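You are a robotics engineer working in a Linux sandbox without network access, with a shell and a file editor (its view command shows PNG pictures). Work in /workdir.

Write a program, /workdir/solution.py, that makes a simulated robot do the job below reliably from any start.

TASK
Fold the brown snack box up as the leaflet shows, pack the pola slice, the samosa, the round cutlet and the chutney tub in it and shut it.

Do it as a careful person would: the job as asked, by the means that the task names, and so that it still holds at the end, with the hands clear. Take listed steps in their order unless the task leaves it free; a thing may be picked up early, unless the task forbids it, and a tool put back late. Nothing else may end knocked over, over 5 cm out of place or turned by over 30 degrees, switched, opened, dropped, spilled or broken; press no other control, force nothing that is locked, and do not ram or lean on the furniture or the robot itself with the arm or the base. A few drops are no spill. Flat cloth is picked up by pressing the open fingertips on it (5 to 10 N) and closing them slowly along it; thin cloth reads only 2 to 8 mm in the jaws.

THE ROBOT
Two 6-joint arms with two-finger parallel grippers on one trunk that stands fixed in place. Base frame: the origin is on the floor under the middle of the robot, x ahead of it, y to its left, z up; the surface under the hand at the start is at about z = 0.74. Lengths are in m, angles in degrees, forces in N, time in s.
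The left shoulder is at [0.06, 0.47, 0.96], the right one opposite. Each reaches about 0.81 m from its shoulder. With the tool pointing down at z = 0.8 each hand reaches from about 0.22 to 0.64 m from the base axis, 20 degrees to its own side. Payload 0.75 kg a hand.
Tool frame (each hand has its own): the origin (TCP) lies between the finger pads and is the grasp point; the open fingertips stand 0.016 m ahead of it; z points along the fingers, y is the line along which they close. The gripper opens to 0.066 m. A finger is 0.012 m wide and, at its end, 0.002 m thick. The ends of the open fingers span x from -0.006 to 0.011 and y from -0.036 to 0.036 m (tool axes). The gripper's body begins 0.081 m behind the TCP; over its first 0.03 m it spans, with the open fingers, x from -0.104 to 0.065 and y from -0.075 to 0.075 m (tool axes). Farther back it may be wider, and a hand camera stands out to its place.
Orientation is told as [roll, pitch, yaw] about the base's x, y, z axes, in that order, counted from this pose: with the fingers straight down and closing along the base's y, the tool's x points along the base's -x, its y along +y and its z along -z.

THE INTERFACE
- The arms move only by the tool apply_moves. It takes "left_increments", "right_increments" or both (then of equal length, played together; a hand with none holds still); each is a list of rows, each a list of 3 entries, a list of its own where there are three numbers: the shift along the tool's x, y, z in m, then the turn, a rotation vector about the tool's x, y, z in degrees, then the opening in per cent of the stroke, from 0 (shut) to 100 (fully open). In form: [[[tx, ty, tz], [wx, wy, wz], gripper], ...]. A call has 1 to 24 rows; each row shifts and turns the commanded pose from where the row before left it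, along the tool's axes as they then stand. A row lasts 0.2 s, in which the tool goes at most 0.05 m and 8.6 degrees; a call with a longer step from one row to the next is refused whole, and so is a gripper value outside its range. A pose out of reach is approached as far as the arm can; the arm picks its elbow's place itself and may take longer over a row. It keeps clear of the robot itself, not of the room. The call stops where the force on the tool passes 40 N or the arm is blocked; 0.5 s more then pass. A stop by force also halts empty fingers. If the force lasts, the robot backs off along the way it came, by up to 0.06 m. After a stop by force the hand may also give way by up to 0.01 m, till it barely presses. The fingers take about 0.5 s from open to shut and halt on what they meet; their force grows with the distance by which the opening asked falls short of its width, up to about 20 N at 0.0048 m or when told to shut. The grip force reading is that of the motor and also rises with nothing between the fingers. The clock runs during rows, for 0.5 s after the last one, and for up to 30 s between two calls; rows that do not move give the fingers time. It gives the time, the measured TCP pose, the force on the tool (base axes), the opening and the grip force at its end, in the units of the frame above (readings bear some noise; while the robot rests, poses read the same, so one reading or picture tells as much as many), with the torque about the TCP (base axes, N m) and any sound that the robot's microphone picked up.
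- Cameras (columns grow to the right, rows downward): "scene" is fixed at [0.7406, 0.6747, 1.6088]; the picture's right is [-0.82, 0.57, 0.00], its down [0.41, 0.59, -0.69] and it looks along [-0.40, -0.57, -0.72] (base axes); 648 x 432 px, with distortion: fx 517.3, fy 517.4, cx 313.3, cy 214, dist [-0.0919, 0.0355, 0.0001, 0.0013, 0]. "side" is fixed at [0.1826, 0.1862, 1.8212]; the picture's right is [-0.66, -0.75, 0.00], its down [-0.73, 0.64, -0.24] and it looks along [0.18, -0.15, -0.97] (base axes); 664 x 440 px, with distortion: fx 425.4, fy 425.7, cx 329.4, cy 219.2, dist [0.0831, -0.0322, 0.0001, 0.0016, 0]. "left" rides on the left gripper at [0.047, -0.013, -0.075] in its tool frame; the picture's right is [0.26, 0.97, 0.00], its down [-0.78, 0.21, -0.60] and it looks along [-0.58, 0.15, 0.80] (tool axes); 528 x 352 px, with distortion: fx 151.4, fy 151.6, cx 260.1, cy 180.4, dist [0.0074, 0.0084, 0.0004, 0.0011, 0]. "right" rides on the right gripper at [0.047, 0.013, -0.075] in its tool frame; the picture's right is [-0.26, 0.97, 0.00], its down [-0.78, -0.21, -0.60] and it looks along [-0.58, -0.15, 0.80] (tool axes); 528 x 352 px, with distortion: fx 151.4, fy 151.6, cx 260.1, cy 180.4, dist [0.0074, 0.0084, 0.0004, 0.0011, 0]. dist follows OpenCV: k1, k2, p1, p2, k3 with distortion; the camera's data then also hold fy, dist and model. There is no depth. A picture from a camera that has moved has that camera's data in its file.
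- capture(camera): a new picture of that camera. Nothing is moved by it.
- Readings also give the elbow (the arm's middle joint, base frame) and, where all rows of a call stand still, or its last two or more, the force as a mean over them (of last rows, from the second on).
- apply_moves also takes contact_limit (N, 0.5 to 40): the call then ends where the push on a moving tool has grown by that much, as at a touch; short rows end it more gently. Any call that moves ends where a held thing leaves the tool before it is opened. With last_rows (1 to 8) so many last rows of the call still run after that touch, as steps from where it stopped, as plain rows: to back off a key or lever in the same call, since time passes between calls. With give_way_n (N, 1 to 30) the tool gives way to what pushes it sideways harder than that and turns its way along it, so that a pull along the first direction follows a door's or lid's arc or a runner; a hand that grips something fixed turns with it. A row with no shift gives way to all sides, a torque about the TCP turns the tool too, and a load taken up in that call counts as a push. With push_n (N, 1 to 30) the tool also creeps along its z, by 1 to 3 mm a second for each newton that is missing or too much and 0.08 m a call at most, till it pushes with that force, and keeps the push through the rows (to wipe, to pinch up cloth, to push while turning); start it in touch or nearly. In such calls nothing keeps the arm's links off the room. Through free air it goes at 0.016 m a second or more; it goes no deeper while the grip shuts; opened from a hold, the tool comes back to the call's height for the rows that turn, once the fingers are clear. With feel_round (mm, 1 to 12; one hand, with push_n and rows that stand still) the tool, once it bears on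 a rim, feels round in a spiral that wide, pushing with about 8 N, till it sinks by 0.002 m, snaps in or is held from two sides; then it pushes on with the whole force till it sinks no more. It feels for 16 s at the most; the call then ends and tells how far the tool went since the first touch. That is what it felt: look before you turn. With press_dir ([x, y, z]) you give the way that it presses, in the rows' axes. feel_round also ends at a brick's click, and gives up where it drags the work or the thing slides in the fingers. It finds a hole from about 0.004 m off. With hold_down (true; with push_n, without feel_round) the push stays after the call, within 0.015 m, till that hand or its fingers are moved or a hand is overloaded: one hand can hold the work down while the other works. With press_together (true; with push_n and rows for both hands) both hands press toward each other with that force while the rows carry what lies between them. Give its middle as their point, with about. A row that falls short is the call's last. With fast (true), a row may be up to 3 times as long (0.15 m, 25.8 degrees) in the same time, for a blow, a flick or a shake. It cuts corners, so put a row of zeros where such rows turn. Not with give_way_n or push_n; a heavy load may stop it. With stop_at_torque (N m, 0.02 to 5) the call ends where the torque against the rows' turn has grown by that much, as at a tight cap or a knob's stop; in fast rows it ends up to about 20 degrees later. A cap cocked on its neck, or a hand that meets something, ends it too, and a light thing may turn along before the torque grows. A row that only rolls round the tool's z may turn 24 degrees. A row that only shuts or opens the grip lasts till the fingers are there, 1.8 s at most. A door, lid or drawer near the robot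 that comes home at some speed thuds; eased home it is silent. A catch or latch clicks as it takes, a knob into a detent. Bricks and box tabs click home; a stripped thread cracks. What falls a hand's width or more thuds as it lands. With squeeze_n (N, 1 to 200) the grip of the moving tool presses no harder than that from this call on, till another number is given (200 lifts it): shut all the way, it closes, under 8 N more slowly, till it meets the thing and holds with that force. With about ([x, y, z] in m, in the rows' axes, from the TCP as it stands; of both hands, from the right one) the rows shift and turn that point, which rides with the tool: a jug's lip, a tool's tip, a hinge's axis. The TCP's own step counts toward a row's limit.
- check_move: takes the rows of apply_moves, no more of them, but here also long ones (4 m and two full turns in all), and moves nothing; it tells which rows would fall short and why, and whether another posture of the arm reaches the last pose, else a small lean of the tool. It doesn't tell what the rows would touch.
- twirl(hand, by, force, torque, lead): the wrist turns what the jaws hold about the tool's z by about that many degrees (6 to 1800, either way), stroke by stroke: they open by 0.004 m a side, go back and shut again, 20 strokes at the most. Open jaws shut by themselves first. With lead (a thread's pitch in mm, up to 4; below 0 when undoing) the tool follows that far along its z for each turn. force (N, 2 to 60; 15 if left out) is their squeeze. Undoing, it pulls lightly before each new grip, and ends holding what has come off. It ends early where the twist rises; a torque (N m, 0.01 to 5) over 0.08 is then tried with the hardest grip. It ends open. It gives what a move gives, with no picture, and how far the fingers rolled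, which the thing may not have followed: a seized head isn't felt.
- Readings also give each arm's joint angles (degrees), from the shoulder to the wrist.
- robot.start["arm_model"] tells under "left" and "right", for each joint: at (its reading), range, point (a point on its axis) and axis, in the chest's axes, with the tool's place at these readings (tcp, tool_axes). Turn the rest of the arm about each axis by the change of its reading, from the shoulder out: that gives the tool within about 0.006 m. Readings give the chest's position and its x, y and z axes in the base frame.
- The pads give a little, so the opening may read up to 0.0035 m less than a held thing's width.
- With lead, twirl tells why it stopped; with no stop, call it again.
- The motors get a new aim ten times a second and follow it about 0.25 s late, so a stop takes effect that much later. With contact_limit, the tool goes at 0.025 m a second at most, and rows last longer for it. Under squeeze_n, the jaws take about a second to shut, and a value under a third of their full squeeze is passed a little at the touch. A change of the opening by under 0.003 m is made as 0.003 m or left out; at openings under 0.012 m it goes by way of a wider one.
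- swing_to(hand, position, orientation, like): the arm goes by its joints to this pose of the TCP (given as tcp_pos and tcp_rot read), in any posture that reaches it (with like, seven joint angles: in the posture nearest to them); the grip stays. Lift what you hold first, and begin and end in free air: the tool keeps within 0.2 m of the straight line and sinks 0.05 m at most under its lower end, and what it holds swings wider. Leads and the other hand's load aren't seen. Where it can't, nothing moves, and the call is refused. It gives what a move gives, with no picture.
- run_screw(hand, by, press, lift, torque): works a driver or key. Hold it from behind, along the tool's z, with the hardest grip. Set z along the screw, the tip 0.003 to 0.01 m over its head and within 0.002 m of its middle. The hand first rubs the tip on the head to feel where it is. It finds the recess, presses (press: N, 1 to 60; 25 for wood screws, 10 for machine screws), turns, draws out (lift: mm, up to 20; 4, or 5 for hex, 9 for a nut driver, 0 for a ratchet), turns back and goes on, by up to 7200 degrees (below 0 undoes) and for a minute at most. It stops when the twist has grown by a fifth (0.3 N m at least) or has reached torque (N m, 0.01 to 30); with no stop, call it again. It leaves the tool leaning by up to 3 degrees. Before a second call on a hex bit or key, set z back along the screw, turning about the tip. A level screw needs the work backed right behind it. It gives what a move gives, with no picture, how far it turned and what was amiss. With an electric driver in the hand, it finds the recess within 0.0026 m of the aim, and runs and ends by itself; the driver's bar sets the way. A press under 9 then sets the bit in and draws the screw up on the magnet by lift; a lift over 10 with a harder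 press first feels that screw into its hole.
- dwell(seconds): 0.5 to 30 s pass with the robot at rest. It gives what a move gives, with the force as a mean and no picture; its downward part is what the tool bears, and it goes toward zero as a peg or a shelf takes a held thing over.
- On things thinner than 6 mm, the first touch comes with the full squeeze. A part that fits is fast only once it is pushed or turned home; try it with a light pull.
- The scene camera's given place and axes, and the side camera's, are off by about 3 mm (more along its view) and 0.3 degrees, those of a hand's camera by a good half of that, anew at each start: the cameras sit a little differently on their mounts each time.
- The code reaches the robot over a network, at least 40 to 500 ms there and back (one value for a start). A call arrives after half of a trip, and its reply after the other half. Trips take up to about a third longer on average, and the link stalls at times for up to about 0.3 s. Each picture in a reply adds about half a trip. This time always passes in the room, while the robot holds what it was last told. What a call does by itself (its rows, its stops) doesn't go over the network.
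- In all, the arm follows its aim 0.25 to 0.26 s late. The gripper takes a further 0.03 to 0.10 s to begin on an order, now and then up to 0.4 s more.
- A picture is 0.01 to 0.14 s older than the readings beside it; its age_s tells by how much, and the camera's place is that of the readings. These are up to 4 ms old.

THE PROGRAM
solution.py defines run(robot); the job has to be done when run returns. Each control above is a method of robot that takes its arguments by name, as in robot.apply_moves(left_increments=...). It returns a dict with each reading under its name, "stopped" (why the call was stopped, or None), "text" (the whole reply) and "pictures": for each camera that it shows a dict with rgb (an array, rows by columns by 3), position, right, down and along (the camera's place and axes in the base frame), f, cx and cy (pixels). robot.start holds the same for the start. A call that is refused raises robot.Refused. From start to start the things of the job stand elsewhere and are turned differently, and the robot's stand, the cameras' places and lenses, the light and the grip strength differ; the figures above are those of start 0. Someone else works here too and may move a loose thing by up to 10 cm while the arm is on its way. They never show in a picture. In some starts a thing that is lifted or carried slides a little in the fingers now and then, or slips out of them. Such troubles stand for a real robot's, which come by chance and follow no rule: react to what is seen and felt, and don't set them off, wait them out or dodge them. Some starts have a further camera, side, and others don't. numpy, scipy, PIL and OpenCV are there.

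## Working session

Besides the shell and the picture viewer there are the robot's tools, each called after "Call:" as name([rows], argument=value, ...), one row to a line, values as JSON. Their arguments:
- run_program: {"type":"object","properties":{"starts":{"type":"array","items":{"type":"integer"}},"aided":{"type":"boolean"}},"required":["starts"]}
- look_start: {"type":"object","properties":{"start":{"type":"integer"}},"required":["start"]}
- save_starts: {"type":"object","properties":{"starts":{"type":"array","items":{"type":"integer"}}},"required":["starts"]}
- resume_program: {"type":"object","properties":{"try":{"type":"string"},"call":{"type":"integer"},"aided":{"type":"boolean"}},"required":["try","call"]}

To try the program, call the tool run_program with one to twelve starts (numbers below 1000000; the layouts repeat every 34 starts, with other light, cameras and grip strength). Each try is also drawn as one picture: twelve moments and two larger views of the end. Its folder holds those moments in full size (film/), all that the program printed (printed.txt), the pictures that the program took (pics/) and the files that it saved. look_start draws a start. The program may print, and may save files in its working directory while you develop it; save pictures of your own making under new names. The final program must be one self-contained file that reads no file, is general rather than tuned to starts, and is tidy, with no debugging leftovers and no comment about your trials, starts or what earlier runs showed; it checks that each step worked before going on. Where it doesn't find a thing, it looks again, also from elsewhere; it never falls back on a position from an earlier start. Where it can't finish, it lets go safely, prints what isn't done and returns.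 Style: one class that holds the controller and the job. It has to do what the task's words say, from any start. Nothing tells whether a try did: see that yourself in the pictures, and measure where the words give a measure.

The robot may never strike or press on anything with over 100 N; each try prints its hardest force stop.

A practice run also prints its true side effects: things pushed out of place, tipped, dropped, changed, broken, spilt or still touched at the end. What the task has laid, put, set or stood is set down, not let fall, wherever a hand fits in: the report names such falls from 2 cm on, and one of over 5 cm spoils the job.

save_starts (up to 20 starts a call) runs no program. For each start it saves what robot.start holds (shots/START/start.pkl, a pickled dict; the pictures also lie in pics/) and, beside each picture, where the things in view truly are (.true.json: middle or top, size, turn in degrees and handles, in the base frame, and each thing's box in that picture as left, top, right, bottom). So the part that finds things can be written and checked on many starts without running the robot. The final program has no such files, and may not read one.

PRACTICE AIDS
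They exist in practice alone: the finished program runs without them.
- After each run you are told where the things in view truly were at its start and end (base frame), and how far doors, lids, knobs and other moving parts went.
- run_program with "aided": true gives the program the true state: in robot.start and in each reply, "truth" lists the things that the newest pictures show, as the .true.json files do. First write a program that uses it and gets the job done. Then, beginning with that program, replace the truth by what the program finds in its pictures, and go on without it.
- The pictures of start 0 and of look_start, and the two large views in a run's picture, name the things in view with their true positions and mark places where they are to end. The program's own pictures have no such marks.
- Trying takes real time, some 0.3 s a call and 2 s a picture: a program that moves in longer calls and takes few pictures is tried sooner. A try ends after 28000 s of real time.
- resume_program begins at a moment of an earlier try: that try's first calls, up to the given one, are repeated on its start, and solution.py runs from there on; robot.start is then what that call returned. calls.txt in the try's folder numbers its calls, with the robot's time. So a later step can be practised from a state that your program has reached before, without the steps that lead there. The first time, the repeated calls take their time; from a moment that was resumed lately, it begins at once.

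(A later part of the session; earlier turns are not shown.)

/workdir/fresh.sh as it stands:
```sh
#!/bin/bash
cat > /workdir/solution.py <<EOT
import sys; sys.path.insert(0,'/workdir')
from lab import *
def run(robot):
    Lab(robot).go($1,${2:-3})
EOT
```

View /workdir/v/m.png

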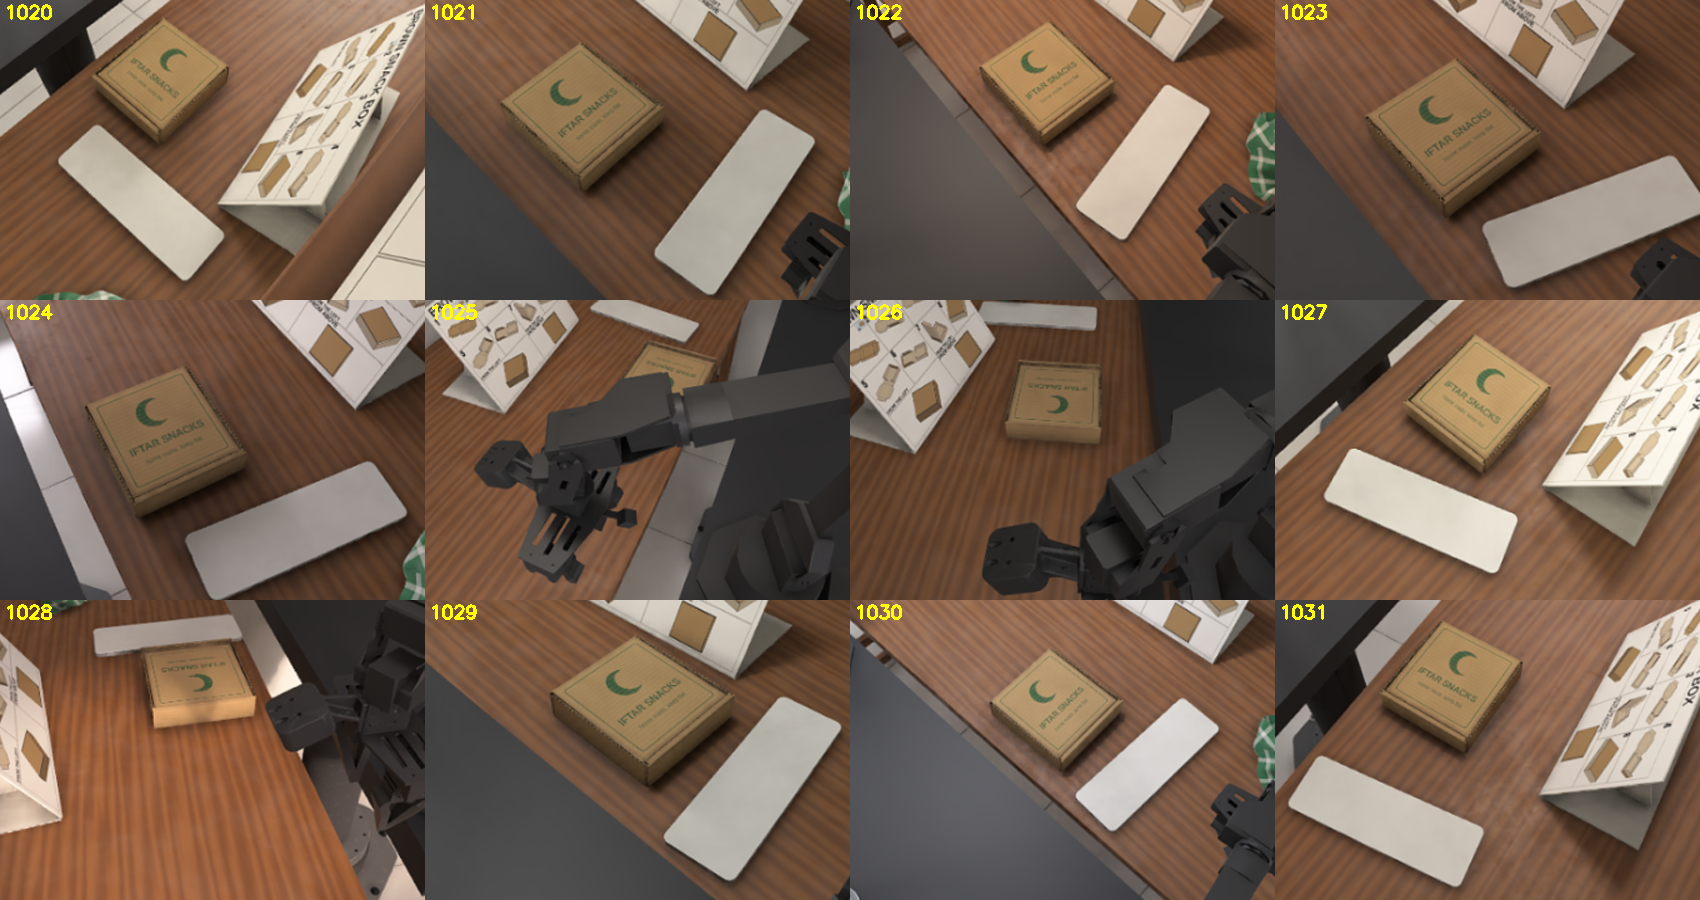

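```bash
cd /workdir && df -h . | tail -1; du -sh runs | cut -f1; ./fresh.sh 99 7
```

```text
/dev/vda        252G   13G   69G  16% /
12G
```

Call:
run_program(starts=[1024,1032,1033,1034,1035,1036,1037,1038,1039,1040,1041,1045], aided=true)

```text
start 1024: the program ran to its end; ended at 1936 s after 1165 calls; force stops 6, the hardest at 41 N; side effects: snack box lid is still touched; picture: runs/137_start1024/film.png
truly, at the start (base frame, m): brown snack box middle [0.41, 0.144, 0.741], turned -25.0 degrees; pola slice middle [0.382, -0.2, 0.761], turned 85.0 degrees; brown snack box inside top [0.411, 0.145, 0.743], turned -25.0 degrees; samosa middle [0.464, -0.207, 0.759], turned 85.0 degrees; round cutlet middle [0.548, -0.214, 0.759], turned -95.0 degrees; chutney tub middle [0.631, -0.221, 0.761], turned 85.0 degrees; small white board middle [0.506, -0.21, 0.745], turned 85.0 degrees; brown snack box front wall middle [0.357, 0.03, 0.741], turned to -0.0 degrees (shut 90.0, open 0.0); brown snack box wall top middle [0.345, 0.005, 0.741], turned to -0.0 degrees (shut 90.0, open 0.0); brown snack box left front ear middle [0.247, 0.079, 0.741], turned to -0.0 degrees (shut 90.0, open 0.0); brown snack box inner wall middle [0.334, -0.019, 0.741], turned to 0.0 degrees (shut 90.0, open 0.0); brown snack box left side middle [0.301, 0.195, 0.741], turned to 0.0 degrees (shut 90.0, open 0.0); brown snack box right front ear middle [0.465, -0.023, 0.741], turned to -0.0 degrees (shut 90.0, open 0.0); brown snack box right side middle [0.519, 0.092, 0.741], turned to 0.0 degrees (shut 90.0, open 0.0); brown snack box back wall middle [0.463, 0.258, 0.741], turned to -0.0 degrees (shut 90.0, open 0.0); brown snack box left back ear middle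 [0.354, 0.308, 0.741], turned to 0.0 degrees (shut 90.0, open 0.0)
truly, at the end (base frame, m): brown snack box middle [0.398, -0.075, 0.741], turned 0.0 degrees; pola slice middle [0.434, -0.018, 0.754], turned -88.0 degrees; round cutlet middle [0.443, -0.111, 0.752], turned 177.0 degrees; brown snack box back wall middle [0.398, 0.027, 0.766], turned to 88.7 degrees (shut 90.0, open 0.0); brown snack box lid flap middle [0.398, -0.165, 0.808], turned to 90.6 degrees (shut 90.0, open 0.0); brown snack box lid middle [0.398, -0.067, 0.809], turned to 79.8 degrees (shut 90.0, open 0.0); brown snack box right back ear middle [0.468, 0.023, 0.766], turned to 89.5 degrees (shut 90.0, open 0.0); brown snack box wall top middle [0.398, -0.174, 0.789], turned to 95.1 degrees (shut 90.0, open 0.0); brown snack box inner wall middle [0.398, -0.17, 0.765], turned to 84.0 degrees (shut 90.0, open 0.0); brown snack box front wall middle [0.398, -0.177, 0.766], turned to 89.4 degrees (shut 90.0, open 0.0); brown snack box left front ear middle [0.331, -0.174, 0.766], turned to 89.6 degrees (shut 90.0, open 0.0); brown snack box left lid wing middle [0.306, -0.074, 0.791], turned to 88.7 degrees (shut 90.0, open 0.0); brown snack box left side middle [0.302, -0.075, 0.766], turned to 89.8 degrees (shut 90.0, open 0.0); brown snack box right side middle [0.495, -0.075, 0.766], turned to 89.8 degrees (shut 90.0, open 0.0); small white board middle [0.508, -0.234, 0.745], turned 90.0 degrees; green napkin middle [0.638, -0.414, 0.763], its own corners [[0.653, -0.417, 0.741], [0.671, -0.31, 0.741], [0.606, -0.345, 0.754], [0.621, -0.533, 0.741]], 23% lying open
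truly, parts that move: brown snack box front wall turns from 90 (shut) to 0 (open) degrees: -0 at the start, -0.2 to 90.7 on the way, 89.4 at the end; brown snack box wall top turns from 90 (shut) to 0 (open) degrees: -0 at the start, -0.8 to 97.7 on the way, 95.1 at the end; brown snack box left front ear turns from 90 (shut) to 0 (open) degrees: -0 at the start, -27.9 to 153.8 on the way, 89.6 at the end; brown snack box inner wall turns from 90 (shut) to 0 (open) degrees: 0 at the start, 0 to 110.8 on the way, 84 at the end; brown snack box left side turns from 90 (shut) to 0 (open) degrees: 0 at the start, 0 to 146.9 on the way, 89.8 at the end; brown snack box right front ear turns from 90 (shut) to 0 (open) degrees: -0 at the start, -27.9 to 153 on the way, 89.6 at the end; brown snack box right side turns from 90 (shut) to 0 (open) degrees: 0 at the start, 0 to 146.8 on the way, 89.8 at the end; brown snack box back wall turns from 90 (shut) to 0 (open) degrees: -0 at the start, -0.5 to 90.5 on the way, 88.7 at the end

start 1032: the program ran to its end; ended at 1562 s after 929 calls; force stops 2, the hardest at 40 N; side effects: none; picture: runs/137_start1032/film.png
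truly, at the start (base frame, m): brown snack box middle [0.33, 0.108, 0.741], turned 7.0 degrees; pola slice middle [0.32, -0.241, 0.761], turned 88.0 degrees; brown snack box inside top [0.33, 0.109, 0.743], turned 7.0 degrees; samosa middle [0.402, -0.244, 0.759], turned 88.0 degrees; round cutlet middle [0.487, -0.247, 0.759], turned -92.0 degrees; chutney tub middle [0.569, -0.251, 0.761], turned 88.0 degrees; brown snack box front wall middle [0.346, -0.017, 0.741], turned to -0.0 degrees (shut 90.0, open 0.0); brown snack box wall top middle [0.35, -0.044, 0.741], turned to -0.0 degrees (shut 90.0, open 0.0); brown snack box inner wall middle [0.353, -0.071, 0.741], turned to 0.0 degrees (shut 90.0, open 0.0); brown snack box right front ear middle [0.466, -0.003, 0.741], turned to -0.0 degrees (shut 90.0, open 0.0); brown snack box right side middle [0.45, 0.123, 0.741], turned to 0.0 degrees (shut 90.0, open 0.0); brown snack box left front ear middle [0.227, -0.034, 0.741], turned to -0.0 degrees (shut 90.0, open 0.0); brown snack box left side middle [0.211, 0.092, 0.741], turned to 0.0 degrees (shut 90.0, open 0.0); small white board middle [0.445, -0.246, 0.745], turned 88.0 degrees; brown snack box back wall middle [0.314, 0.232, 0.741], turned to -0.0 degrees (shut 90.0, open 0.0); green napkin middle [0.588, -0.464, 0.763], its own corners [[0.603, -0.467, 0.741], [0.621, -0.36, 0.741], [0.556, -0.395, 0.754], [0.571, -0.583, 0.741]], 23% lying open
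truly, at the end (base frame, m): brown snack box middle [0.388, 0.019, 0.741], turned 0.0 degrees; pola slice middle [0.428, 0.063, 0.754], turned -96.0 degrees; brown snack box inside top [0.388, 0.021, 0.743], turned 0.0 degrees; samosa middle [0.354, 0.059, 0.752], turned -23.0 degrees; chutney tub middle [0.35, -0.018, 0.754], turned 116.0 degrees; small white board middle [0.445, -0.246, 0.745], turned 88.0 degrees; green napkin middle [0.588, -0.464, 0.763], its own corners [[0.603, -0.467, 0.741], [0.621, -0.36, 0.741], [0.556, -0.395, 0.754], [0.571, -0.583, 0.741]], 23% lying open; brown snack box wall top middle [0.388, -0.08, 0.79], turned to 80.6 degrees (shut 90.0, open 0.0); brown snack box front wall middle [0.388, -0.083, 0.766], turned to 89.5 degrees (shut 90.0, open 0.0)
truly, parts that move: brown snack box front wall turns from 90 (shut) to 0 (open) degrees: -0 at the start, -0.2 to 90.6 on the way, 89.5 at the end; brown snack box wall top turns from 90 (shut) to 0 (open) degrees: -0 at the start, -1 to 97.8 on the way, 80.6 at the end; brown snack box inner wall turns from 90 (shut) to 0 (open) degrees: 0 at the start, -0.1 to 111.3 on the way, 98.4 at the end; brown snack box right front ear turns from 90 (shut) to 0 (open) degrees: -0 at the start, -29 to 152.6 on the way, 89.6 at the end; brown snack box right side turns from 90 (shut) to 0 (open) degrees: 0 at the start, 0 to 147.1 on the way, 89.6 at the end; brown snack box left front ear turns from 90 (shut) to 0 (open) degrees: -0 at the start, -36.6 to 153.1 on the way, 89.6 at the end; brown snack box left side turns from 90 (shut) to 0 (open) degrees: 0 at the start, 0 to 148.7 on the way, 89.6 at the end; brown snack box back wall turns from 90 (shut) to 0 (open) degrees: -0 at the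 start, -0.9 to 90.5 on the way, 87.5 at the end

start 1033: the program ran to its end; ended at 461 s after 291 calls; force stops 0; side effects: none; picture: runs/137_start1033/film.png
truly, at the start (base frame, m): brown snack box middle [0.472, 0.078, 0.741], turned -19.0 degrees; pola slice middle [0.658, -0.2, 0.761], turned -87.0 degrees; brown snack box inside top [0.472, 0.08, 0.743], turned -19.0 degrees; samosa middle [0.575, -0.205, 0.759], turned -87.0 degrees; round cutlet middle [0.491, -0.21, 0.759], turned 93.0 degrees; chutney tub middle [0.408, -0.214, 0.761], turned -87.0 degrees; brown snack box left side middle [0.357, 0.117, 0.741], turned to 0.0 degrees (shut 90.0, open 0.0); brown snack box left front ear middle [0.316, -0.003, 0.741], turned to -0.0 degrees (shut 90.0, open 0.0); brown snack box front wall middle [0.431, -0.041, 0.741], turned to -0.0 degrees (shut 90.0, open 0.0); brown snack box left back ear middle [0.398, 0.236, 0.741], turned to 0.0 degrees (shut 90.0, open 0.0); brown snack box wall top middle [0.422, -0.067, 0.741], turned to -0.0 degrees (shut 90.0, open 0.0); small white board middle [0.533, -0.207, 0.745], turned -87.0 degrees; brown snack box inner wall middle [0.413, -0.092, 0.741], turned to 0.0 degrees (shut 90.0, open 0.0); brown snack box back wall middle [0.512, 0.197, 0.741], turned to -0.0 degrees (shut 90.0, open 0.0); brown snack box right side middle [0.586, 0.039, 0.741], turned to 0.0 degrees (shut 90.0, open 0.0); brown snack box right front ear middle [0.544, -0.081, 0.741], turned to -0.0 degrees (shut 90.0, open 0.0)
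truly, at the end (base frame, m): brown snack box middle [0.436, 0.218, 0.741], turned 0.0 degrees; pola slice middle [0.658, -0.2, 0.761], turned -87.0 degrees; brown snack box inside top [0.436, 0.22, 0.743], turned 0.0 degrees; samosa middle [0.575, -0.205, 0.759], turned -87.0 degrees; round cutlet middle [0.491, -0.21, 0.759], turned 93.0 degrees; chutney tub middle [0.408, -0.214, 0.761], turned -87.0 degrees; brown snack box right side middle [0.534, 0.218, 0.766], turned to 86.3 degrees (shut 90.0, open 0.0); brown snack box left side middle [0.338, 0.219, 0.766], turned to 88.0 degrees (shut 90.0, open 0.0); brown snack box back wall middle [0.436, 0.344, 0.741], turned to -0.0 degrees (shut 90.0, open 0.0); brown snack box front wall middle [0.435, 0.093, 0.742], turned to 0.3 degrees (shut 90.0, open 0.0); brown snack box right back ear middle [0.541, 0.342, 0.765], turned to -14.6 degrees (shut 90.0, open 0.0); brown snack box left back ear middle [0.332, 0.343, 0.765], turned to -16.1 degrees (shut 90.0, open 0.0); brown snack box right front ear middle [0.541, 0.092, 0.765], turned to -14.6 degrees (shut 90.0, open 0.0); brown snack box left front ear middle [0.33, 0.093, 0.765], turned to -16.1 degrees (shut 90.0, open 0.0); brown snack box wall top middle [0.435, 0.065, 0.742], turned to -0.1 degrees (shut 90.0, open 0.0); brown snack box inner wall middle [0.435, 0.038, 0.742], turned to -0.1 degrees (shut 90.0, open 0.0)
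truly, parts that move: brown snack box left side turns from 90 (shut) to 0 (open) degrees: 0 at the start, 0 to 149.4 on the way, 88 at the end; brown snack box left front ear turns from 90 (shut) to 0 (open) degrees: -0 at the start, -39.6 to 0.2 on the way, -16.1 at the end; brown snack box front wall turns from 90 (shut) to 0 (open) degrees: -0 at the start, -0 to 0.5 on the way, 0.3 at the end; brown snack box left back ear turns from 90 (shut) to 0 (open) degrees: 0 at the start, -39.6 to 0.3 on the way, -16.1 at the end; brown snack box wall top turns from 90 (shut) to 0 (open) degrees: -0 at the start, -0.1 to -0 on the way, -0.1 at the end; brown snack box inner wall turns from 90 (shut) to 0 (open) degrees: 0 at the start, -0.1 to 0 on the way, -0.1 at the end; brown snack box back wall turns from 90 (shut) to 0 (open) degrees: -0 at the start, -0 to 0.2 on the way, -0 at the end; brown snack box right side turns from 90 (shut) to 0 (open) degrees: 0 at the start, 0 to 148.6 on the way, 86.3 at the end

start 1034: the program ran to its end; ended at 1600 s after 863 calls; force stops 1, the hardest at 40 N; side effects: none; picture: runs/137_start1034/film.png
truly, at the start (base frame, m): brown snack box middle [0.385, 0.176, 0.741], turned 1.0 degrees; pola slice middle [0.559, -0.197, 0.761], turned -95.0 degrees; brown snack box inside top [0.385, 0.178, 0.743], turned 1.0 degrees; samosa middle [0.477, -0.19, 0.759], turned -95.0 degrees; round cutlet middle [0.393, -0.183, 0.759], turned 85.0 degrees; chutney tub middle [0.31, -0.176, 0.761], turned -95.0 degrees; small white board middle [0.435, -0.187, 0.745], turned -95.0 degrees; brown snack box inner wall middle [0.389, -0.004, 0.741], turned to 0.0 degrees (shut 90.0, open 0.0); brown snack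 box left front ear middle [0.267, 0.046, 0.741], turned to -0.0 degrees (shut 90.0, open 0.0); brown snack box left side middle [0.264, 0.173, 0.741], turned to 0.0 degrees (shut 90.0, open 0.0); brown snack box wall top middle [0.389, 0.023, 0.741], turned to -0.0 degrees (shut 90.0, open 0.0); brown snack box front wall middle [0.388, 0.05, 0.741], turned to -0.0 degrees (shut 90.0, open 0.0); brown snack box left back ear middle [0.261, 0.298, 0.741], turned to 0.0 degrees (shut 90.0, open 0.0); brown snack box right front ear middle [0.508, 0.052, 0.741], turned to -0.0 degrees (shut 90.0, open 0.0); green napkin middle [0.638, -0.413, 0.763], its own corners [[0.653, -0.417, 0.741], [0.671, -0.31, 0.741], [0.606, -0.345, 0.754], [0.621, -0.533, 0.741]], 23% lying open; brown snack box back wall middle [0.382, 0.302, 0.741], turned to -0.0 degrees (shut 90.0, open 0.0)
truly, at the end (base frame, m): brown snack box middle [0.389, 0.028, 0.741], turned 1.0 degrees; pola slice middle [0.441, 0.075, 0.754], turned -120.0 degrees; brown snack box inside top [0.389, 0.03, 0.743], turned 1.0 degrees; round cutlet middle [0.433, -0.014, 0.752], turned -80.0 degrees; chutney tub middle [0.353, -0.011, 0.754], turned -80.0 degrees; small white board middle [0.435, -0.187, 0.745], turned -95.0 degrees; green napkin middle [0.638, -0.413, 0.763], its own corners [[0.653, -0.417, 0.741], [0.671, -0.31, 0.741], [0.606, -0.345, 0.754], [0.621, -0.533, 0.741]], 23% lying open; brown snack box wall top middle [0.39, -0.07, 0.79], turned to 81.4 degrees (shut 90.0, open 0.0); brown snack box front wall middle [0.39, -0.073, 0.766], turned to 89.6 degrees (shut 90.0, open 0.0)
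truly, parts that move: brown snack box inner wall turns from 90 (shut) to 0 (open) degrees: 0 at the start, -0.5 to 115.1 on the way, 99 at the end; brown snack box left front ear turns from 90 (shut) to 0 (open) degrees: -0 at the start, -33.3 to 153.4 on the way, 89.6 at the end; brown snack box left side turns from 90 (shut) to 0 (open) degrees: 0 at the start, 0 to 147.9 on the way, 89.5 at the end; brown snack box wall top turns from 90 (shut) to 0 (open) degrees: -0 at the start, -1 to 97.8 on the way, 81.4 at the end; brown snack box front wall turns from 90 (shut) to 0 (open) degrees: -0 at the start, -0.2 to 90.6 on the way, 89.6 at the end; brown snack box left back ear turns from 90 (shut) to 0 (open) degrees: 0 at the start, -33.2 to 156.7 on the way, 90.1 at the end; brown snack box right front ear turns from 90 (shut) to 0 (open) degrees: -0 at the start, -41.5 to 153.8 on the way, 89.6 at the end; brown snack box back wall turns from 90 (shut) to 0 (open) degrees: -0 at the start, -0.5 to 90.5 on the way, 87.5 at the end

start 1035: the program ran to its end; ended at 1462 s after 867 calls; force stops 1, the hardest at 40 N; side effects: none; picture: runs/137_start1035/film.png
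truly, at the start (base frame, m): brown snack box middle [0.459, 0.092, 0.741], turned 8.0 degrees; pola slice middle [0.558, -0.199, 0.761], turned -89.0 degrees; brown snack box inside top [0.458, 0.094, 0.743], turned 8.0 degrees; samosa middle [0.475, -0.202, 0.759], turned -89.0 degrees; round cutlet middle [0.391, -0.203, 0.759], turned 91.0 degrees; chutney tub middle [0.308, -0.205, 0.761], turned -89.0 degrees; brown snack box left side middle [0.339, 0.075, 0.741], turned to 0.0 degrees (shut 90.0, open 0.0); brown snack box left back ear middle [0.321, 0.199, 0.741], turned to 0.0 degrees (shut 90.0, open 0.0); brown snack box back wall middle [0.44, 0.217, 0.741], turned to -0.0 degrees (shut 90.0, open 0.0); brown snack box left front ear middle [0.358, -0.051, 0.741], turned to -0.0 degrees (shut 90.0, open 0.0); small white board middle [0.433, -0.203, 0.745], turned -89.0 degrees; brown snack box front wall middle [0.477, -0.032, 0.741], turned to -0.0 degrees (shut 90.0, open 0.0); brown snack box left lid wing middle [0.312, 0.323, 0.741], turned to 0.0 degrees (shut 90.0, open 0.0); brown snack box wall top middle [0.481, -0.059, 0.741], turned to -0.0 degrees (shut 90.0, open 0.0); brown snack box lid middle [0.422, 0.336, 0.741], turned to 0.0 degrees (shut 90.0, open 0.0); brown snack box right side middle [0.578, 0.11, 0.741], turned to 0.0 degrees (shut 90.0, open 0.0)
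truly, at the end (base frame, m): brown snack box middle [0.387, 0.031, 0.741], turned 0.0 degrees; pola slice middle [0.439, 0.076, 0.754], turned -117.0 degrees; brown snack box inside top [0.387, 0.033, 0.743], turned 0.0 degrees; round cutlet middle [0.431, -0.011, 0.752], turned 16.0 degrees; chutney tub middle [0.347, -0.01, 0.754], turned -75.0 degrees; small white board middle [0.433, -0.203, 0.745], turned -89.0 degrees; green napkin middle [0.638, -0.413, 0.763], its own corners [[0.653, -0.417, 0.741], [0.671, -0.31, 0.741], [0.606, -0.345, 0.754], [0.621, -0.533, 0.741]], 23% lying open; brown snack box wall top middle [0.387, -0.067, 0.79], turned to 80.5 degrees (shut 90.0, open 0.0); brown snack box left front ear middle [0.32, -0.067, 0.766], turned to 89.6 degrees (shut 90.0, open 0.0)
truly, parts that move: brown snack box left side turns from 90 (shut) to 0 (open) degrees: 0 at the start, 0 to 146.4 on the way, 89.5 at the end; brown snack box left back ear turns from 90 (shut) to 0 (open) degrees: 0 at the start, -27.9 to 156.4 on the way, 90 at the end; brown snack box back wall turns from 90 (shut) to 0 (open) degrees: -0 at the start, -0.9 to 90.5 on the way, 87.5 at the end; brown snack box left front ear turns from 90 (shut) to 0 (open) degrees: -0 at the start, -27.9 to 152.4 on the way, 89.6 at the end; brown snack box front wall turns from 90 (shut) to 0 (open) degrees: -0 at the start, -0.2 to 90.7 on the way, 89.5 at the end; brown snack box left lid wing turns from 90 (shut) to 0 (open) degrees: 0 at the start, 0 to 161.7 on the way, 88.6 at the end; brown snack box wall top turns from 90 (shut) to 0 (open) degrees: -0 at the start, -0.9 to 96.9 on the way, 80.5 at the end; brown snack box lid turns from 90 (shut) to 0 (open) degrees: 0 at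 the start, -1.4 to 94 on the way, 94 at the end

start 1036: the program ran to its end; ended at 1569 s after 1002 calls; force stops 0; side effects: none; picture: runs/137_start1036/film.png
truly, at the start (base frame, m): brown snack box middle [0.348, 0.172, 0.741], turned 15.0 degrees; pola slice middle [0.388, -0.151, 0.761], turned 10.0 degrees; brown snack box inside top [0.347, 0.174, 0.743], turned 15.0 degrees; samosa middle [0.402, -0.233, 0.759], turned 10.0 degrees; round cutlet middle [0.416, -0.316, 0.759], turned -170.0 degrees; chutney tub middle [0.43, -0.398, 0.761], turned 10.0 degrees; small white board middle [0.409, -0.274, 0.745], turned 10.0 degrees; brown snack box left front ear middle [0.265, 0.018, 0.741], turned to -0.0 degrees (shut 90.0, open 0.0); brown snack box left side middle [0.231, 0.14, 0.741], turned to 0.0 degrees (shut 90.0, open 0.0); brown snack box inner wall middle [0.395, -0.001, 0.741], turned to 0.0 degrees (shut 90.0, open 0.0); brown snack box front wall middle [0.381, 0.051, 0.741], turned to -0.0 degrees (shut 90.0, open 0.0); brown snack box wall top middle [0.388, 0.025, 0.741], turned to -0.0 degrees (shut 90.0, open 0.0); brown snack box left back ear middle [0.198, 0.261, 0.741], turned to 0.0 degrees (shut 90.0, open 0.0); brown snack box back wall middle [0.314, 0.294, 0.741], turned to -0.0 degrees (shut 90.0, open 0.0); brown snack box right front ear middle [0.498, 0.082, 0.741], turned to -0.0 degrees (shut 90.0, open 0.0); brown snack box right side middle [0.464, 0.205, 0.741], turned to 0.0 degrees (shut 90.0, open 0.0)
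truly, at the end (base frame, m): brown snack box middle [0.382, 0.05, 0.741], turned 1.0 degrees; pola slice middle [0.432, 0.098, 0.754], turned -117.0 degrees; brown snack box inside top [0.382, 0.052, 0.743], turned 1.0 degrees; samosa middle [0.347, 0.084, 0.752], turned -133.0 degrees; round cutlet middle [0.425, 0.007, 0.752], turned 115.0 degrees; chutney tub middle [0.342, 0.01, 0.754], turned 84.0 degrees; small white board middle [0.409, -0.274, 0.745], turned 10.0 degrees; green napkin middle [0.588, -0.463, 0.763], its own corners [[0.603, -0.467, 0.741], [0.621, -0.36, 0.741], [0.556, -0.395, 0.754], [0.571, -0.583, 0.741]], 23% lying open
truly, parts that move: brown snack box left front ear turns from 90 (shut) to 0 (open) degrees: -0 at the start, -42.3 to 152.6 on the way, 89.6 at the end; brown snack box left side turns from 90 (shut) to 0 (open) degrees: 0 at the start, 0 to 150.1 on the way, 89.5 at the end; brown snack box inner wall turns from 90 (shut) to 0 (open) degrees: 0 at the start, -0.1 to 108.2 on the way, 99.1 at the end; brown snack box front wall turns from 90 (shut) to 0 (open) degrees: -0 at the start, -0.2 to 90.5 on the way, 89.6 at the end; brown snack box wall top turns from 90 (shut) to 0 (open) degrees: -0 at the start, -1 to 96.5 on the way, 81.2 at the end; brown snack box left back ear turns from 90 (shut) to 0 (open) degrees: 0 at the start, -42.3 to 155.3 on the way, 90 at the end; brown snack box back wall turns from 90 (shut) to 0 (open) degrees: -0 at the start, -0.4 to 90.5 on the way, 87.5 at the end; brown snack box right front ear turns from 90 (shut) to 0 (open) degrees: -0 at the start, -35.5 to 151.3 on the way, 89.6 at the end

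start 1037: the program ran to its end; ended at 1398 s after 865 calls; force stops 1, the hardest at 40 N; side effects: none; picture: runs/137_start1037/film.png
truly, at the start (base frame, m): brown snack box middle [0.393, 0.122, 0.741], turned 32.0 degrees; pola slice middle [0.539, -0.192, 0.761], turned -101.0 degrees; brown snack box inside top [0.392, 0.124, 0.743], turned 32.0 degrees; samosa middle [0.458, -0.177, 0.759], turned -101.0 degrees; round cutlet middle [0.375, -0.16, 0.759], turned 79.0 degrees; chutney tub middle [0.294, -0.144, 0.761], turned -101.0 degrees; small white board middle [0.416, -0.169, 0.745], turned -101.0 degrees; brown snack box left front ear middle [0.358, -0.05, 0.741], turned to -0.0 degrees (shut 90.0, open 0.0); brown snack box left side middle [0.291, 0.058, 0.741], turned to 0.0 degrees (shut 90.0, open 0.0); brown snack box back wall middle [0.327, 0.229, 0.741], turned to -0.0 degrees (shut 90.0, open 0.0); brown snack box left back ear middle [0.225, 0.165, 0.741], turned to 0.0 degrees (shut 90.0, open 0.0); brown snack box inner wall middle [0.488, -0.031, 0.741], turned to 0.0 degrees (shut 90.0, open 0.0); brown snack box front wall middle [0.46, 0.015, 0.741], turned to -0.0 degrees (shut 90.0, open 0.0); brown snack box wall top middle [0.474, -0.008, 0.741], turned to -0.0 degrees (shut 90.0, open 0.0); brown snack box right side middle [0.496, 0.186, 0.741], turned to 0.0 degrees (shut 90.0, open 0.0); brown snack box right back ear middle [0.429, 0.292, 0.741], turned to 0.0 degrees (shut 90.0, open 0.0)
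truly, at the end (base frame, m): brown snack box middle [0.379, 0.055, 0.741], turned 0.0 degrees; pola slice middle [0.539, -0.193, 0.761], turned -101.0 degrees; brown snack box inside top [0.379, 0.057, 0.743], turned 0.0 degrees; samosa middle [0.458, -0.178, 0.759], turned -101.0 degrees; round cutlet middle [0.375, -0.162, 0.759], turned 79.0 degrees; chutney tub middle [0.294, -0.146, 0.761], turned -101.0 degrees; small white board middle [0.416, -0.17, 0.745], turned -101.0 degrees; green napkin middle [0.538, -0.413, 0.763], its own corners [[0.553, -0.417, 0.741], [0.571, -0.31, 0.741], [0.506, -0.345, 0.754], [0.521, -0.533, 0.741]], 23% lying open; brown snack box wall top middle [0.379, -0.043, 0.79], turned to 80.1 degrees (shut 90.0, open 0.0); brown snack box front wall middle [0.379, -0.046, 0.766], turned to 89.5 degrees (shut 90.0, open 0.0); brown snack box inner wall middle [0.379, -0.039, 0.767], turned to 98.9 degrees (shut 90.0, open 0.0); brown snack box lid flap middle [0.379, 0.363, 0.886], turned to 59.2 degrees (shut 90.0, open 0.0); brown snack box right side middle [0.476, 0.055, 0.766], turned to 88.7 degrees (shut 90.0, open 0.0); brown snack box left lid wing middle [0.287, 0.273, 0.835], turned to 88.7 degrees (shut 90.0, open 0.0); snack box leaflet middle [0.731, 0.106, 0.873], turned -86.0 degrees; brown snack box left side middle [0.283, 0.055, 0.766], turned to 89.8 degrees (shut 90.0, open 0.0)
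truly, parts that move: brown snack box left front ear turns from 90 (shut) to 0 (open) degrees: -0 at the start, -53.4 to 153.4 on the way, 89.6 at the end; brown snack box left side turns from 90 (shut) to 0 (open) degrees: 0 at the start, 0 to 153.2 on the way, 89.8 at the end; brown snack box back wall turns from 90 (shut) to 0 (open) degrees: -0 at the start, -0.7 to 90.5 on the way, 32.3 at the end; brown snack box left back ear turns from 90 (shut) to 0 (open) degrees: 0 at the start, -53.3 to 154 on the way, 87.3 at the end; brown snack box inner wall turns from 90 (shut) to 0 (open) degrees: 0 at the start, 0 to 112 on the way, 98.9 at the end; brown snack box front wall turns from 90 (shut) to 0 (open) degrees: -0 at the start, -0.2 to 90.5 on the way, 89.5 at the end; brown snack box wall top turns from 90 (shut) to 0 (open) degrees: -0 at the start, -0 to 97.9 on the way, 80.1 at the end; brown snack box right side turns from 90 (shut) to 0 (open) degrees: 0 at the start, 0 to 149.4 on the way, 88.7 at the end

start 1038: the program ran to its end; ended at 1397 s after 895 calls; force stops 0; side effects: none; picture: runs/137_start1038/film.png
truly, at the start (base frame, m): brown snack box middle [0.457, 0.031, 0.741], turned -2.0 degrees; pola slice middle [0.552, -0.284, 0.761], turned -100.0 degrees; brown snack box inside top [0.457, 0.033, 0.743], turned -2.0 degrees; samosa middle [0.471, -0.27, 0.759], turned -100.0 degrees; round cutlet middle [0.388, -0.256, 0.759], turned 80.0 degrees; chutney tub middle [0.306, -0.241, 0.761], turned -100.0 degrees; small white board middle [0.429, -0.263, 0.745], turned -100.0 degrees; brown snack box left side middle [0.337, 0.036, 0.741], turned to 0.0 degrees (shut 90.0, open 0.0); brown snack box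 left back ear middle [0.342, 0.161, 0.741], turned to 0.0 degrees (shut 90.0, open 0.0); brown snack box back wall middle [0.462, 0.157, 0.741], turned to -0.0 degrees (shut 90.0, open 0.0); brown snack box left front ear middle [0.332, -0.092, 0.741], turned to -0.0 degrees (shut 90.0, open 0.0); brown snack box inner wall middle [0.451, -0.149, 0.741], turned to 0.0 degrees (shut 90.0, open 0.0); brown snack box wall top middle [0.452, -0.122, 0.741], turned to -0.0 degrees (shut 90.0, open 0.0); brown snack box front wall middle [0.453, -0.095, 0.741], turned to -0.0 degrees (shut 90.0, open 0.0); brown snack box left lid wing middle [0.356, 0.285, 0.741], turned to 0.0 degrees (shut 90.0, open 0.0); brown snack box right side middle [0.578, 0.027, 0.741], turned to 0.0 degrees (shut 90.0, open 0.0)
truly, at the end (base frame, m): brown snack box middle [0.386, 0.024, 0.741], turned 1.0 degrees; brown snack box inside top [0.386, 0.026, 0.743], turned 1.0 degrees; samosa middle [0.341, 0.058, 0.752], turned 110.0 degrees; round cutlet middle [0.426, -0.016, 0.752], turned -56.0 degrees; chutney tub middle [0.35, -0.013, 0.754], turned -85.0 degrees; small white board middle [0.429, -0.263, 0.745], turned -100.0 degrees; green napkin middle [0.638, -0.514, 0.763], its own corners [[0.653, -0.517, 0.741], [0.671, -0.41, 0.741], [0.606, -0.445, 0.754], [0.621, -0.633, 0.741]], 23% lying open; brown snack box wall top middle [0.387, -0.075, 0.79], turned to 80.2 degrees (shut 90.0, open 0.0); brown snack box left front ear middle [0.32, -0.075, 0.766], turned to 89.6 degrees (shut 90.0, open 0.0); brown snack box front wall middle [0.387, -0.078, 0.766], turned to 89.5 degrees (shut 90.0, open 0.0)
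truly, parts that move: brown snack box left side turns from 90 (shut) to 0 (open) degrees: 0 at the start, 0 to 151.1 on the way, 89.6 at the end; brown snack box left back ear turns from 90 (shut) to 0 (open) degrees: 0 at the start, -44.1 to 158.2 on the way, 90.1 at the end; brown snack box back wall turns from 90 (shut) to 0 (open) degrees: -0 at the start, -0.3 to 90.5 on the way, 87.5 at the end; brown snack box left front ear turns from 90 (shut) to 0 (open) degrees: -0 at the start, -44 to 153.3 on the way, 89.6 at the end; brown snack box inner wall turns from 90 (shut) to 0 (open) degrees: 0 at the start, -0.3 to 110.4 on the way, 98.9 at the end; brown snack box wall top turns from 90 (shut) to 0 (open) degrees: -0 at the start, -0.9 to 97.8 on the way, 80.2 at the end; brown snack box front wall turns from 90 (shut) to 0 (open) degrees: -0 at the start, -0.2 to 90.6 on the way, 89.5 at the end; brown snack box left lid wing turns from 90 (shut) to 0 (open) degrees: 0 at the start, 0 to 163.8 on the way, 88.3 at the end

start 1039: the program ran to its end; ended at 1508 s after 976 calls; force stops 1, the hardest at 43 N; side effects: none; picture: runs/137_start1039/film.png
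truly, at the start (base frame, m): brown snack box middle [0.392, 0.117, 0.741], turned 22.0 degrees; pola slice middle [0.357, -0.266, 0.761], turned 104.0 degrees; brown snack box inside top [0.391, 0.118, 0.743], turned 22.0 degrees; samosa middle [0.437, -0.246, 0.759], turned 104.0 degrees; round cutlet middle [0.519, -0.226, 0.759], turned -76.0 degrees; chutney tub middle [0.599, -0.206, 0.761], turned 104.0 degrees; brown snack box left side middle [0.28, 0.072, 0.741], turned to 0.0 degrees (shut 90.0, open 0.0); brown snack box left front ear middle [0.327, -0.047, 0.741], turned to -0.0 degrees (shut 90.0, open 0.0); brown snack box left back ear middle [0.233, 0.188, 0.741], turned to 0.0 degrees (shut 90.0, open 0.0); brown snack box front wall middle [0.439, 0.0, 0.741], turned to -0.0 degrees (shut 90.0, open 0.0); brown snack box back wall middle [0.345, 0.233, 0.741], turned to -0.0 degrees (shut 90.0, open 0.0); small white board middle [0.478, -0.236, 0.745], turned 104.0 degrees; brown snack box wall top middle [0.449, -0.025, 0.741], turned to -0.0 degrees (shut 90.0, open 0.0); brown snack box inner wall middle [0.459, -0.05, 0.741], turned to 0.0 degrees (shut 90.0, open 0.0); brown snack box right side middle [0.503, 0.162, 0.741], turned to 0.0 degrees (shut 90.0, open 0.0); green napkin middle [0.638, -0.464, 0.763], its own corners [[0.653, -0.467, 0.741], [0.671, -0.36, 0.741], [0.606, -0.395, 0.754], [0.621, -0.583, 0.741]], 23% lying open
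truly, at the end (base frame, m): brown snack box middle [0.383, 0.03, 0.741], turned 0.0 degrees; pola slice middle [0.419, 0.07, 0.754], turned -90.0 degrees; brown snack box inside top [0.383, 0.031, 0.743], turned 0.0 degrees; samosa middle [0.346, 0.071, 0.752], turned -5.0 degrees; small white board middle [0.478, -0.236, 0.745], turned 104.0 degrees; green napkin middle [0.638, -0.464, 0.763], its own corners [[0.653, -0.467, 0.741], [0.671, -0.36, 0.741], [0.606, -0.395, 0.754], [0.621, -0.583, 0.741]], 23% lying open; brown snack box wall top middle [0.383, -0.069, 0.79], turned to 81.4 degrees (shut 90.0, open 0.0); brown snack box front wall middle [0.383, -0.072, 0.766], turned to 89.5 degrees (shut 90.0, open 0.0)
truly, parts that move: brown snack box left side turns from 90 (shut) to 0 (open) degrees: 0 at the start, 0 to 154.3 on the way, 89.9 at the end; brown snack box left front ear turns from 90 (shut) to 0 (open) degrees: -0 at the start, -57.6 to 152.8 on the way, 89.6 at the end; brown snack box left back ear turns from 90 (shut) to 0 (open) degrees: 0 at the start, -57.6 to 156.1 on the way, 90 at the end; brown snack box front wall turns from 90 (shut) to 0 (open) degrees: -0 at the start, -0.2 to 90.6 on the way, 89.5 at the end; brown snack box back wall turns from 90 (shut) to 0 (open) degrees: -0 at the start, -0.4 to 90.5 on the way, 87.5 at the end; brown snack box wall top turns from 90 (shut) to 0 (open) degrees: -0 at the start, -1 to 97.6 on the way, 81.4 at the end; brown snack box inner wall turns from 90 (shut) to 0 (open) degrees: 0 at the start, -0.7 to 109.5 on the way, 98.5 at the end; brown snack box right side turns from 90 (shut) to 0 (open) degrees: 0 at the start, 0 to 143.9 on the way, 89.6 at the end

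start 1040: the program ran to its end; ended at 1686 s after 908 calls; force stops 0; side effects: none; picture: runs/137_start1040/film.png
truly, at the start (base frame, m): brown snack box middle [0.376, 0.196, 0.741], turned 36.0 degrees; pola slice middle [0.358, -0.228, 0.761], turned 94.0 degrees; brown snack box inside top [0.375, 0.197, 0.743], turned 36.0 degrees; samosa middle [0.441, -0.222, 0.759], turned 94.0 degrees; round cutlet middle [0.525, -0.216, 0.759], turned -86.0 degrees; chutney tub middle [0.608, -0.21, 0.761], turned 94.0 degrees; brown snack box front wall middle [0.45, 0.094, 0.741], turned to -0.0 degrees (shut 90.0, open 0.0); small white board middle [0.483, -0.219, 0.745], turned 94.0 degrees; brown snack box left side middle [0.279, 0.125, 0.741], turned to 0.0 degrees (shut 90.0, open 0.0); brown snack box wall top middle [0.466, 0.072, 0.741], turned to -0.0 degrees (shut 90.0, open 0.0); brown snack box right side middle [0.474, 0.267, 0.741], turned to 0.0 degrees (shut 90.0, open 0.0); brown snack box left front ear middle [0.354, 0.022, 0.741], turned to 0.0 degrees (shut 90.0, open 0.0); brown snack box inner wall middle [0.482, 0.05, 0.741], turned to 0.0 degrees (shut 90.0, open 0.0); brown snack box right front ear middle [0.549, 0.164, 0.741], turned to -0.0 degrees (shut 90.0, open 0.0); brown snack box back wall middle [0.302, 0.297, 0.741], turned to -0.0 degrees (shut 90.0, open 0.0); brown snack box left back ear middle [0.205, 0.226, 0.741], turned to 0.0 degrees (shut 90.0, open 0.0)
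truly, at the end (base frame, m): brown snack box middle [0.391, 0.025, 0.741], turned 0.0 degrees; pola slice middle [0.431, 0.068, 0.754], turned -91.0 degrees; brown snack box inside top [0.391, 0.027, 0.743], turned 0.0 degrees; samosa middle [0.356, 0.068, 0.752], turned -14.0 degrees; green napkin middle [0.588, -0.414, 0.763], its own corners [[0.603, -0.417, 0.741], [0.621, -0.31, 0.741], [0.556, -0.345, 0.754], [0.571, -0.533, 0.741]], 23% lying open; small white board middle [0.483, -0.219, 0.745], turned 94.0 degrees; brown snack box wall top middle [0.392, -0.073, 0.79], turned to 80.0 degrees (shut 90.0, open 0.0); brown snack box left front ear middle [0.325, -0.074, 0.766], turned to 89.6 degrees (shut 90.0, open 0.0); brown snack box front wall middle [0.392, -0.077, 0.766], turned to 89.5 degrees (shut 90.0, open 0.0)
truly, parts that move: brown snack box front wall turns from 90 (shut) to 0 (open) degrees: -0 at the start, -0.2 to 90.6 on the way, 89.5 at the end; brown snack box left side turns from 90 (shut) to 0 (open) degrees: 0 at the start, 0 to 148.1 on the way, 89.6 at the end; brown snack box wall top turns from 90 (shut) to 0 (open) degrees: -0 at the start, -0.8 to 97.5 on the way, 80 at the end; brown snack box right side turns from 90 (shut) to 0 (open) degrees: 0 at the start, 0 to 148.2 on the way, 89.6 at the end; brown snack box left front ear turns from 90 (shut) to 0 (open) degrees: 0 at the start, -32.1 to 152.8 on the way, 89.6 at the end; brown snack box inner wall turns from 90 (shut) to 0 (open) degrees: 0 at the start, -0.3 to 110.2 on the way, 99 at the end; brown snack box right front ear turns from 90 (shut) to 0 (open) degrees: -0 at the start, -31.8 to 153.4 on the way, 89.6 at the end; brown snack box back wall turns from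 90 (shut) to 0 (open) degrees: -0 at the start, -0.7 to 90.5 on the way, 87.5 at the end

start 1041: the program ran to its end; ended at 1486 s after 933 calls; force stops 0; side effects: none; picture: runs/137_start1041/film.png
truly, at the start (base frame, m): brown snack box middle [0.282, 0.041, 0.741], turned -21.0 degrees; pola slice middle [0.325, -0.263, 0.761], turned 106.0 degrees; brown snack box inside top [0.282, 0.043, 0.743], turned -21.0 degrees; samosa middle [0.404, -0.24, 0.759], turned 106.0 degrees; round cutlet middle [0.485, -0.217, 0.759], turned -74.0 degrees; chutney tub middle [0.565, -0.195, 0.761], turned 106.0 degrees; brown snack box right side middle [0.395, -0.001, 0.741], turned to 0.0 degrees (shut 90.0, open 0.0); brown snack box right back ear middle [0.439, 0.116, 0.741], turned to 0.0 degrees (shut 90.0, open 0.0); brown snack box back wall middle [0.326, 0.159, 0.741], turned to -0.0 degrees (shut 90.0, open 0.0); brown snack box right front ear middle [0.35, -0.12, 0.741], turned to -0.0 degrees (shut 90.0, open 0.0); brown snack box front wall middle [0.238, -0.076, 0.741], turned to -0.0 degrees (shut 90.0, open 0.0); brown snack box wall top middle [0.228, -0.102, 0.741], turned to 0.0 degrees (shut 90.0, open 0.0); brown snack box left side middle [0.169, 0.084, 0.741], turned to 0.0 degrees (shut 90.0, open 0.0); brown snack box inner wall middle [0.219, -0.127, 0.741], turned to 0.0 degrees (shut 90.0, open 0.0); brown snack box left back ear middle [0.213, 0.201, 0.741], turned to 0.0 degrees (shut 90.0, open 0.0); green napkin middle [0.538, -0.464, 0.763], its own corners [[0.553, -0.467, 0.741], [0.571, -0.36, 0.741], [0.506, -0.395, 0.754], [0.521, -0.583, 0.741]], 23% lying open
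truly, at the end (base frame, m): brown snack box middle [0.391, 0.029, 0.741], turned 1.0 degrees; pola slice middle [0.426, 0.07, 0.754], turned -94.0 degrees; brown snack box inside top [0.391, 0.031, 0.743], turned 1.0 degrees; samosa middle [0.353, 0.069, 0.752], turned -11.0 degrees; chutney tub middle [0.35, -0.014, 0.754], turned 136.0 degrees; green napkin middle [0.538, -0.464, 0.763], its own corners [[0.553, -0.467, 0.741], [0.571, -0.36, 0.741], [0.506, -0.395, 0.754], [0.521, -0.583, 0.741]], 23% lying open; small white board middle [0.445, -0.229, 0.745], turned 105.0 degrees; brown snack box wall top middle [0.392, -0.07, 0.79], turned to 81.6 degrees (shut 90.0, open 0.0); brown snack box left front ear middle [0.325, -0.071, 0.766], turned to 89.6 degrees (shut 90.0, open 0.0)
truly, parts that move: brown snack box right side turns from 90 (shut) to 0 (open) degrees: 0 at the start, 0 to 147 on the way, 89.5 at the end; brown snack box right back ear turns from 90 (shut) to 0 (open) degrees: 0 at the start, -28.5 to 154.2 on the way, 89.6 at the end; brown snack box back wall turns from 90 (shut) to 0 (open) degrees: -0 at the start, -0.6 to 90.5 on the way, 87.5 at the end; brown snack box right front ear turns from 90 (shut) to 0 (open) degrees: -0 at the start, -28.5 to 153.3 on the way, 89.6 at the end; brown snack box front wall turns from 90 (shut) to 0 (open) degrees: -0 at the start, -0.2 to 90.6 on the way, 89.6 at the end; brown snack box wall top turns from 90 (shut) to 0 (open) degrees: 0 at the start, 0 to 97.5 on the way, 81.6 at the end; brown snack box left side turns from 90 (shut) to 0 (open) degrees: 0 at the start, 0 to 150.3 on the way, 89.5 at the end; brown snack box inner wall turns from 90 (shut) to 0 (open) degrees: 0 at the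 start, 0 to 109.5 on the way, 98.8 at the end

start 1045: the program ran to its end; ended at 1626 s after 1019 calls; force stops 1, the hardest at 40 N; side effects: none; picture: runs/137_start1045/film.png
truly, at the start (base frame, m): brown snack box middle [0.517, 0.215, 0.741], turned -20.0 degrees; pola slice middle [0.474, -0.352, 0.761], turned -174.0 degrees; brown snack box inside top [0.518, 0.217, 0.743], turned -20.0 degrees; samosa middle [0.464, -0.27, 0.759], turned -174.0 degrees; round cutlet middle [0.455, -0.186, 0.759], turned 6.0 degrees; chutney tub middle [0.446, -0.103, 0.761], turned -174.0 degrees; small white board middle [0.46, -0.228, 0.745], turned -174.0 degrees; brown snack box left front ear middle [0.36, 0.138, 0.741], turned to -0.0 degrees (shut 90.0, open 0.0); brown snack box inner wall middle [0.454, 0.046, 0.741], turned to 0.0 degrees (shut 90.0, open 0.0); brown snack box wall top middle [0.463, 0.072, 0.741], turned to -0.0 degrees (shut 90.0, open 0.0); brown snack box front wall middle [0.473, 0.097, 0.741], turned to -0.0 degrees (shut 90.0, open 0.0); brown snack box left side middle [0.404, 0.257, 0.741], turned to 0.0 degrees (shut 90.0, open 0.0); brown snack box right front ear middle [0.585, 0.054, 0.741], turned to -0.0 degrees (shut 90.0, open 0.0)
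truly, at the end (base frame, m): brown snack box middle [0.404, 0.091, 0.741], turned -1.0 degrees; pola slice middle [0.454, 0.122, 0.754], turned -108.0 degrees; brown snack box inside top [0.404, 0.092, 0.743], turned -1.0 degrees; samosa middle [0.445, 0.052, 0.752], turned 79.0 degrees; round cutlet middle [0.364, 0.048, 0.752], turned -98.0 degrees; chutney tub middle [0.405, 0.137, 0.754], turned -98.0 degrees; small white board middle [0.46, -0.228, 0.745], turned -174.0 degrees
truly, parts that move: brown snack box left front ear turns from 90 (shut) to 0 (open) degrees: -0 at the start, -31.7 to 153.1 on the way, 89.6 at the end; brown snack box inner wall turns from 90 (shut) to 0 (open) degrees: 0 at the start, -0.5 to 110.5 on the way, 99 at the end; brown snack box wall top turns from 90 (shut) to 0 (open) degrees: -0 at the start, -0 to 97.6 on the way, 80 at the end; brown snack box front wall turns from 90 (shut) to 0 (open) degrees: -0 at the start, -0.2 to 90.6 on the way, 89.5 at the end; brown snack box left side turns from 90 (shut) to 0 (open) degrees: 0 at the start, 0 to 148.3 on the way, 89.5 at the end; brown snack box right front ear turns from 90 (shut) to 0 (open) degrees: -0 at the start, -28.6 to 148.7 on the way, 89.6 at the end; brown snack box left lid wing turns from 90 (shut) to 0 (open) degrees: 0 at the start, 0 to 163.5 on the way, 88.1 at the end; brown snack box left back ear turns from 90 (shut) to 0 (open) degrees: 0 at the start, -31.7 to 149.3 on the way, 90 at the end
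```

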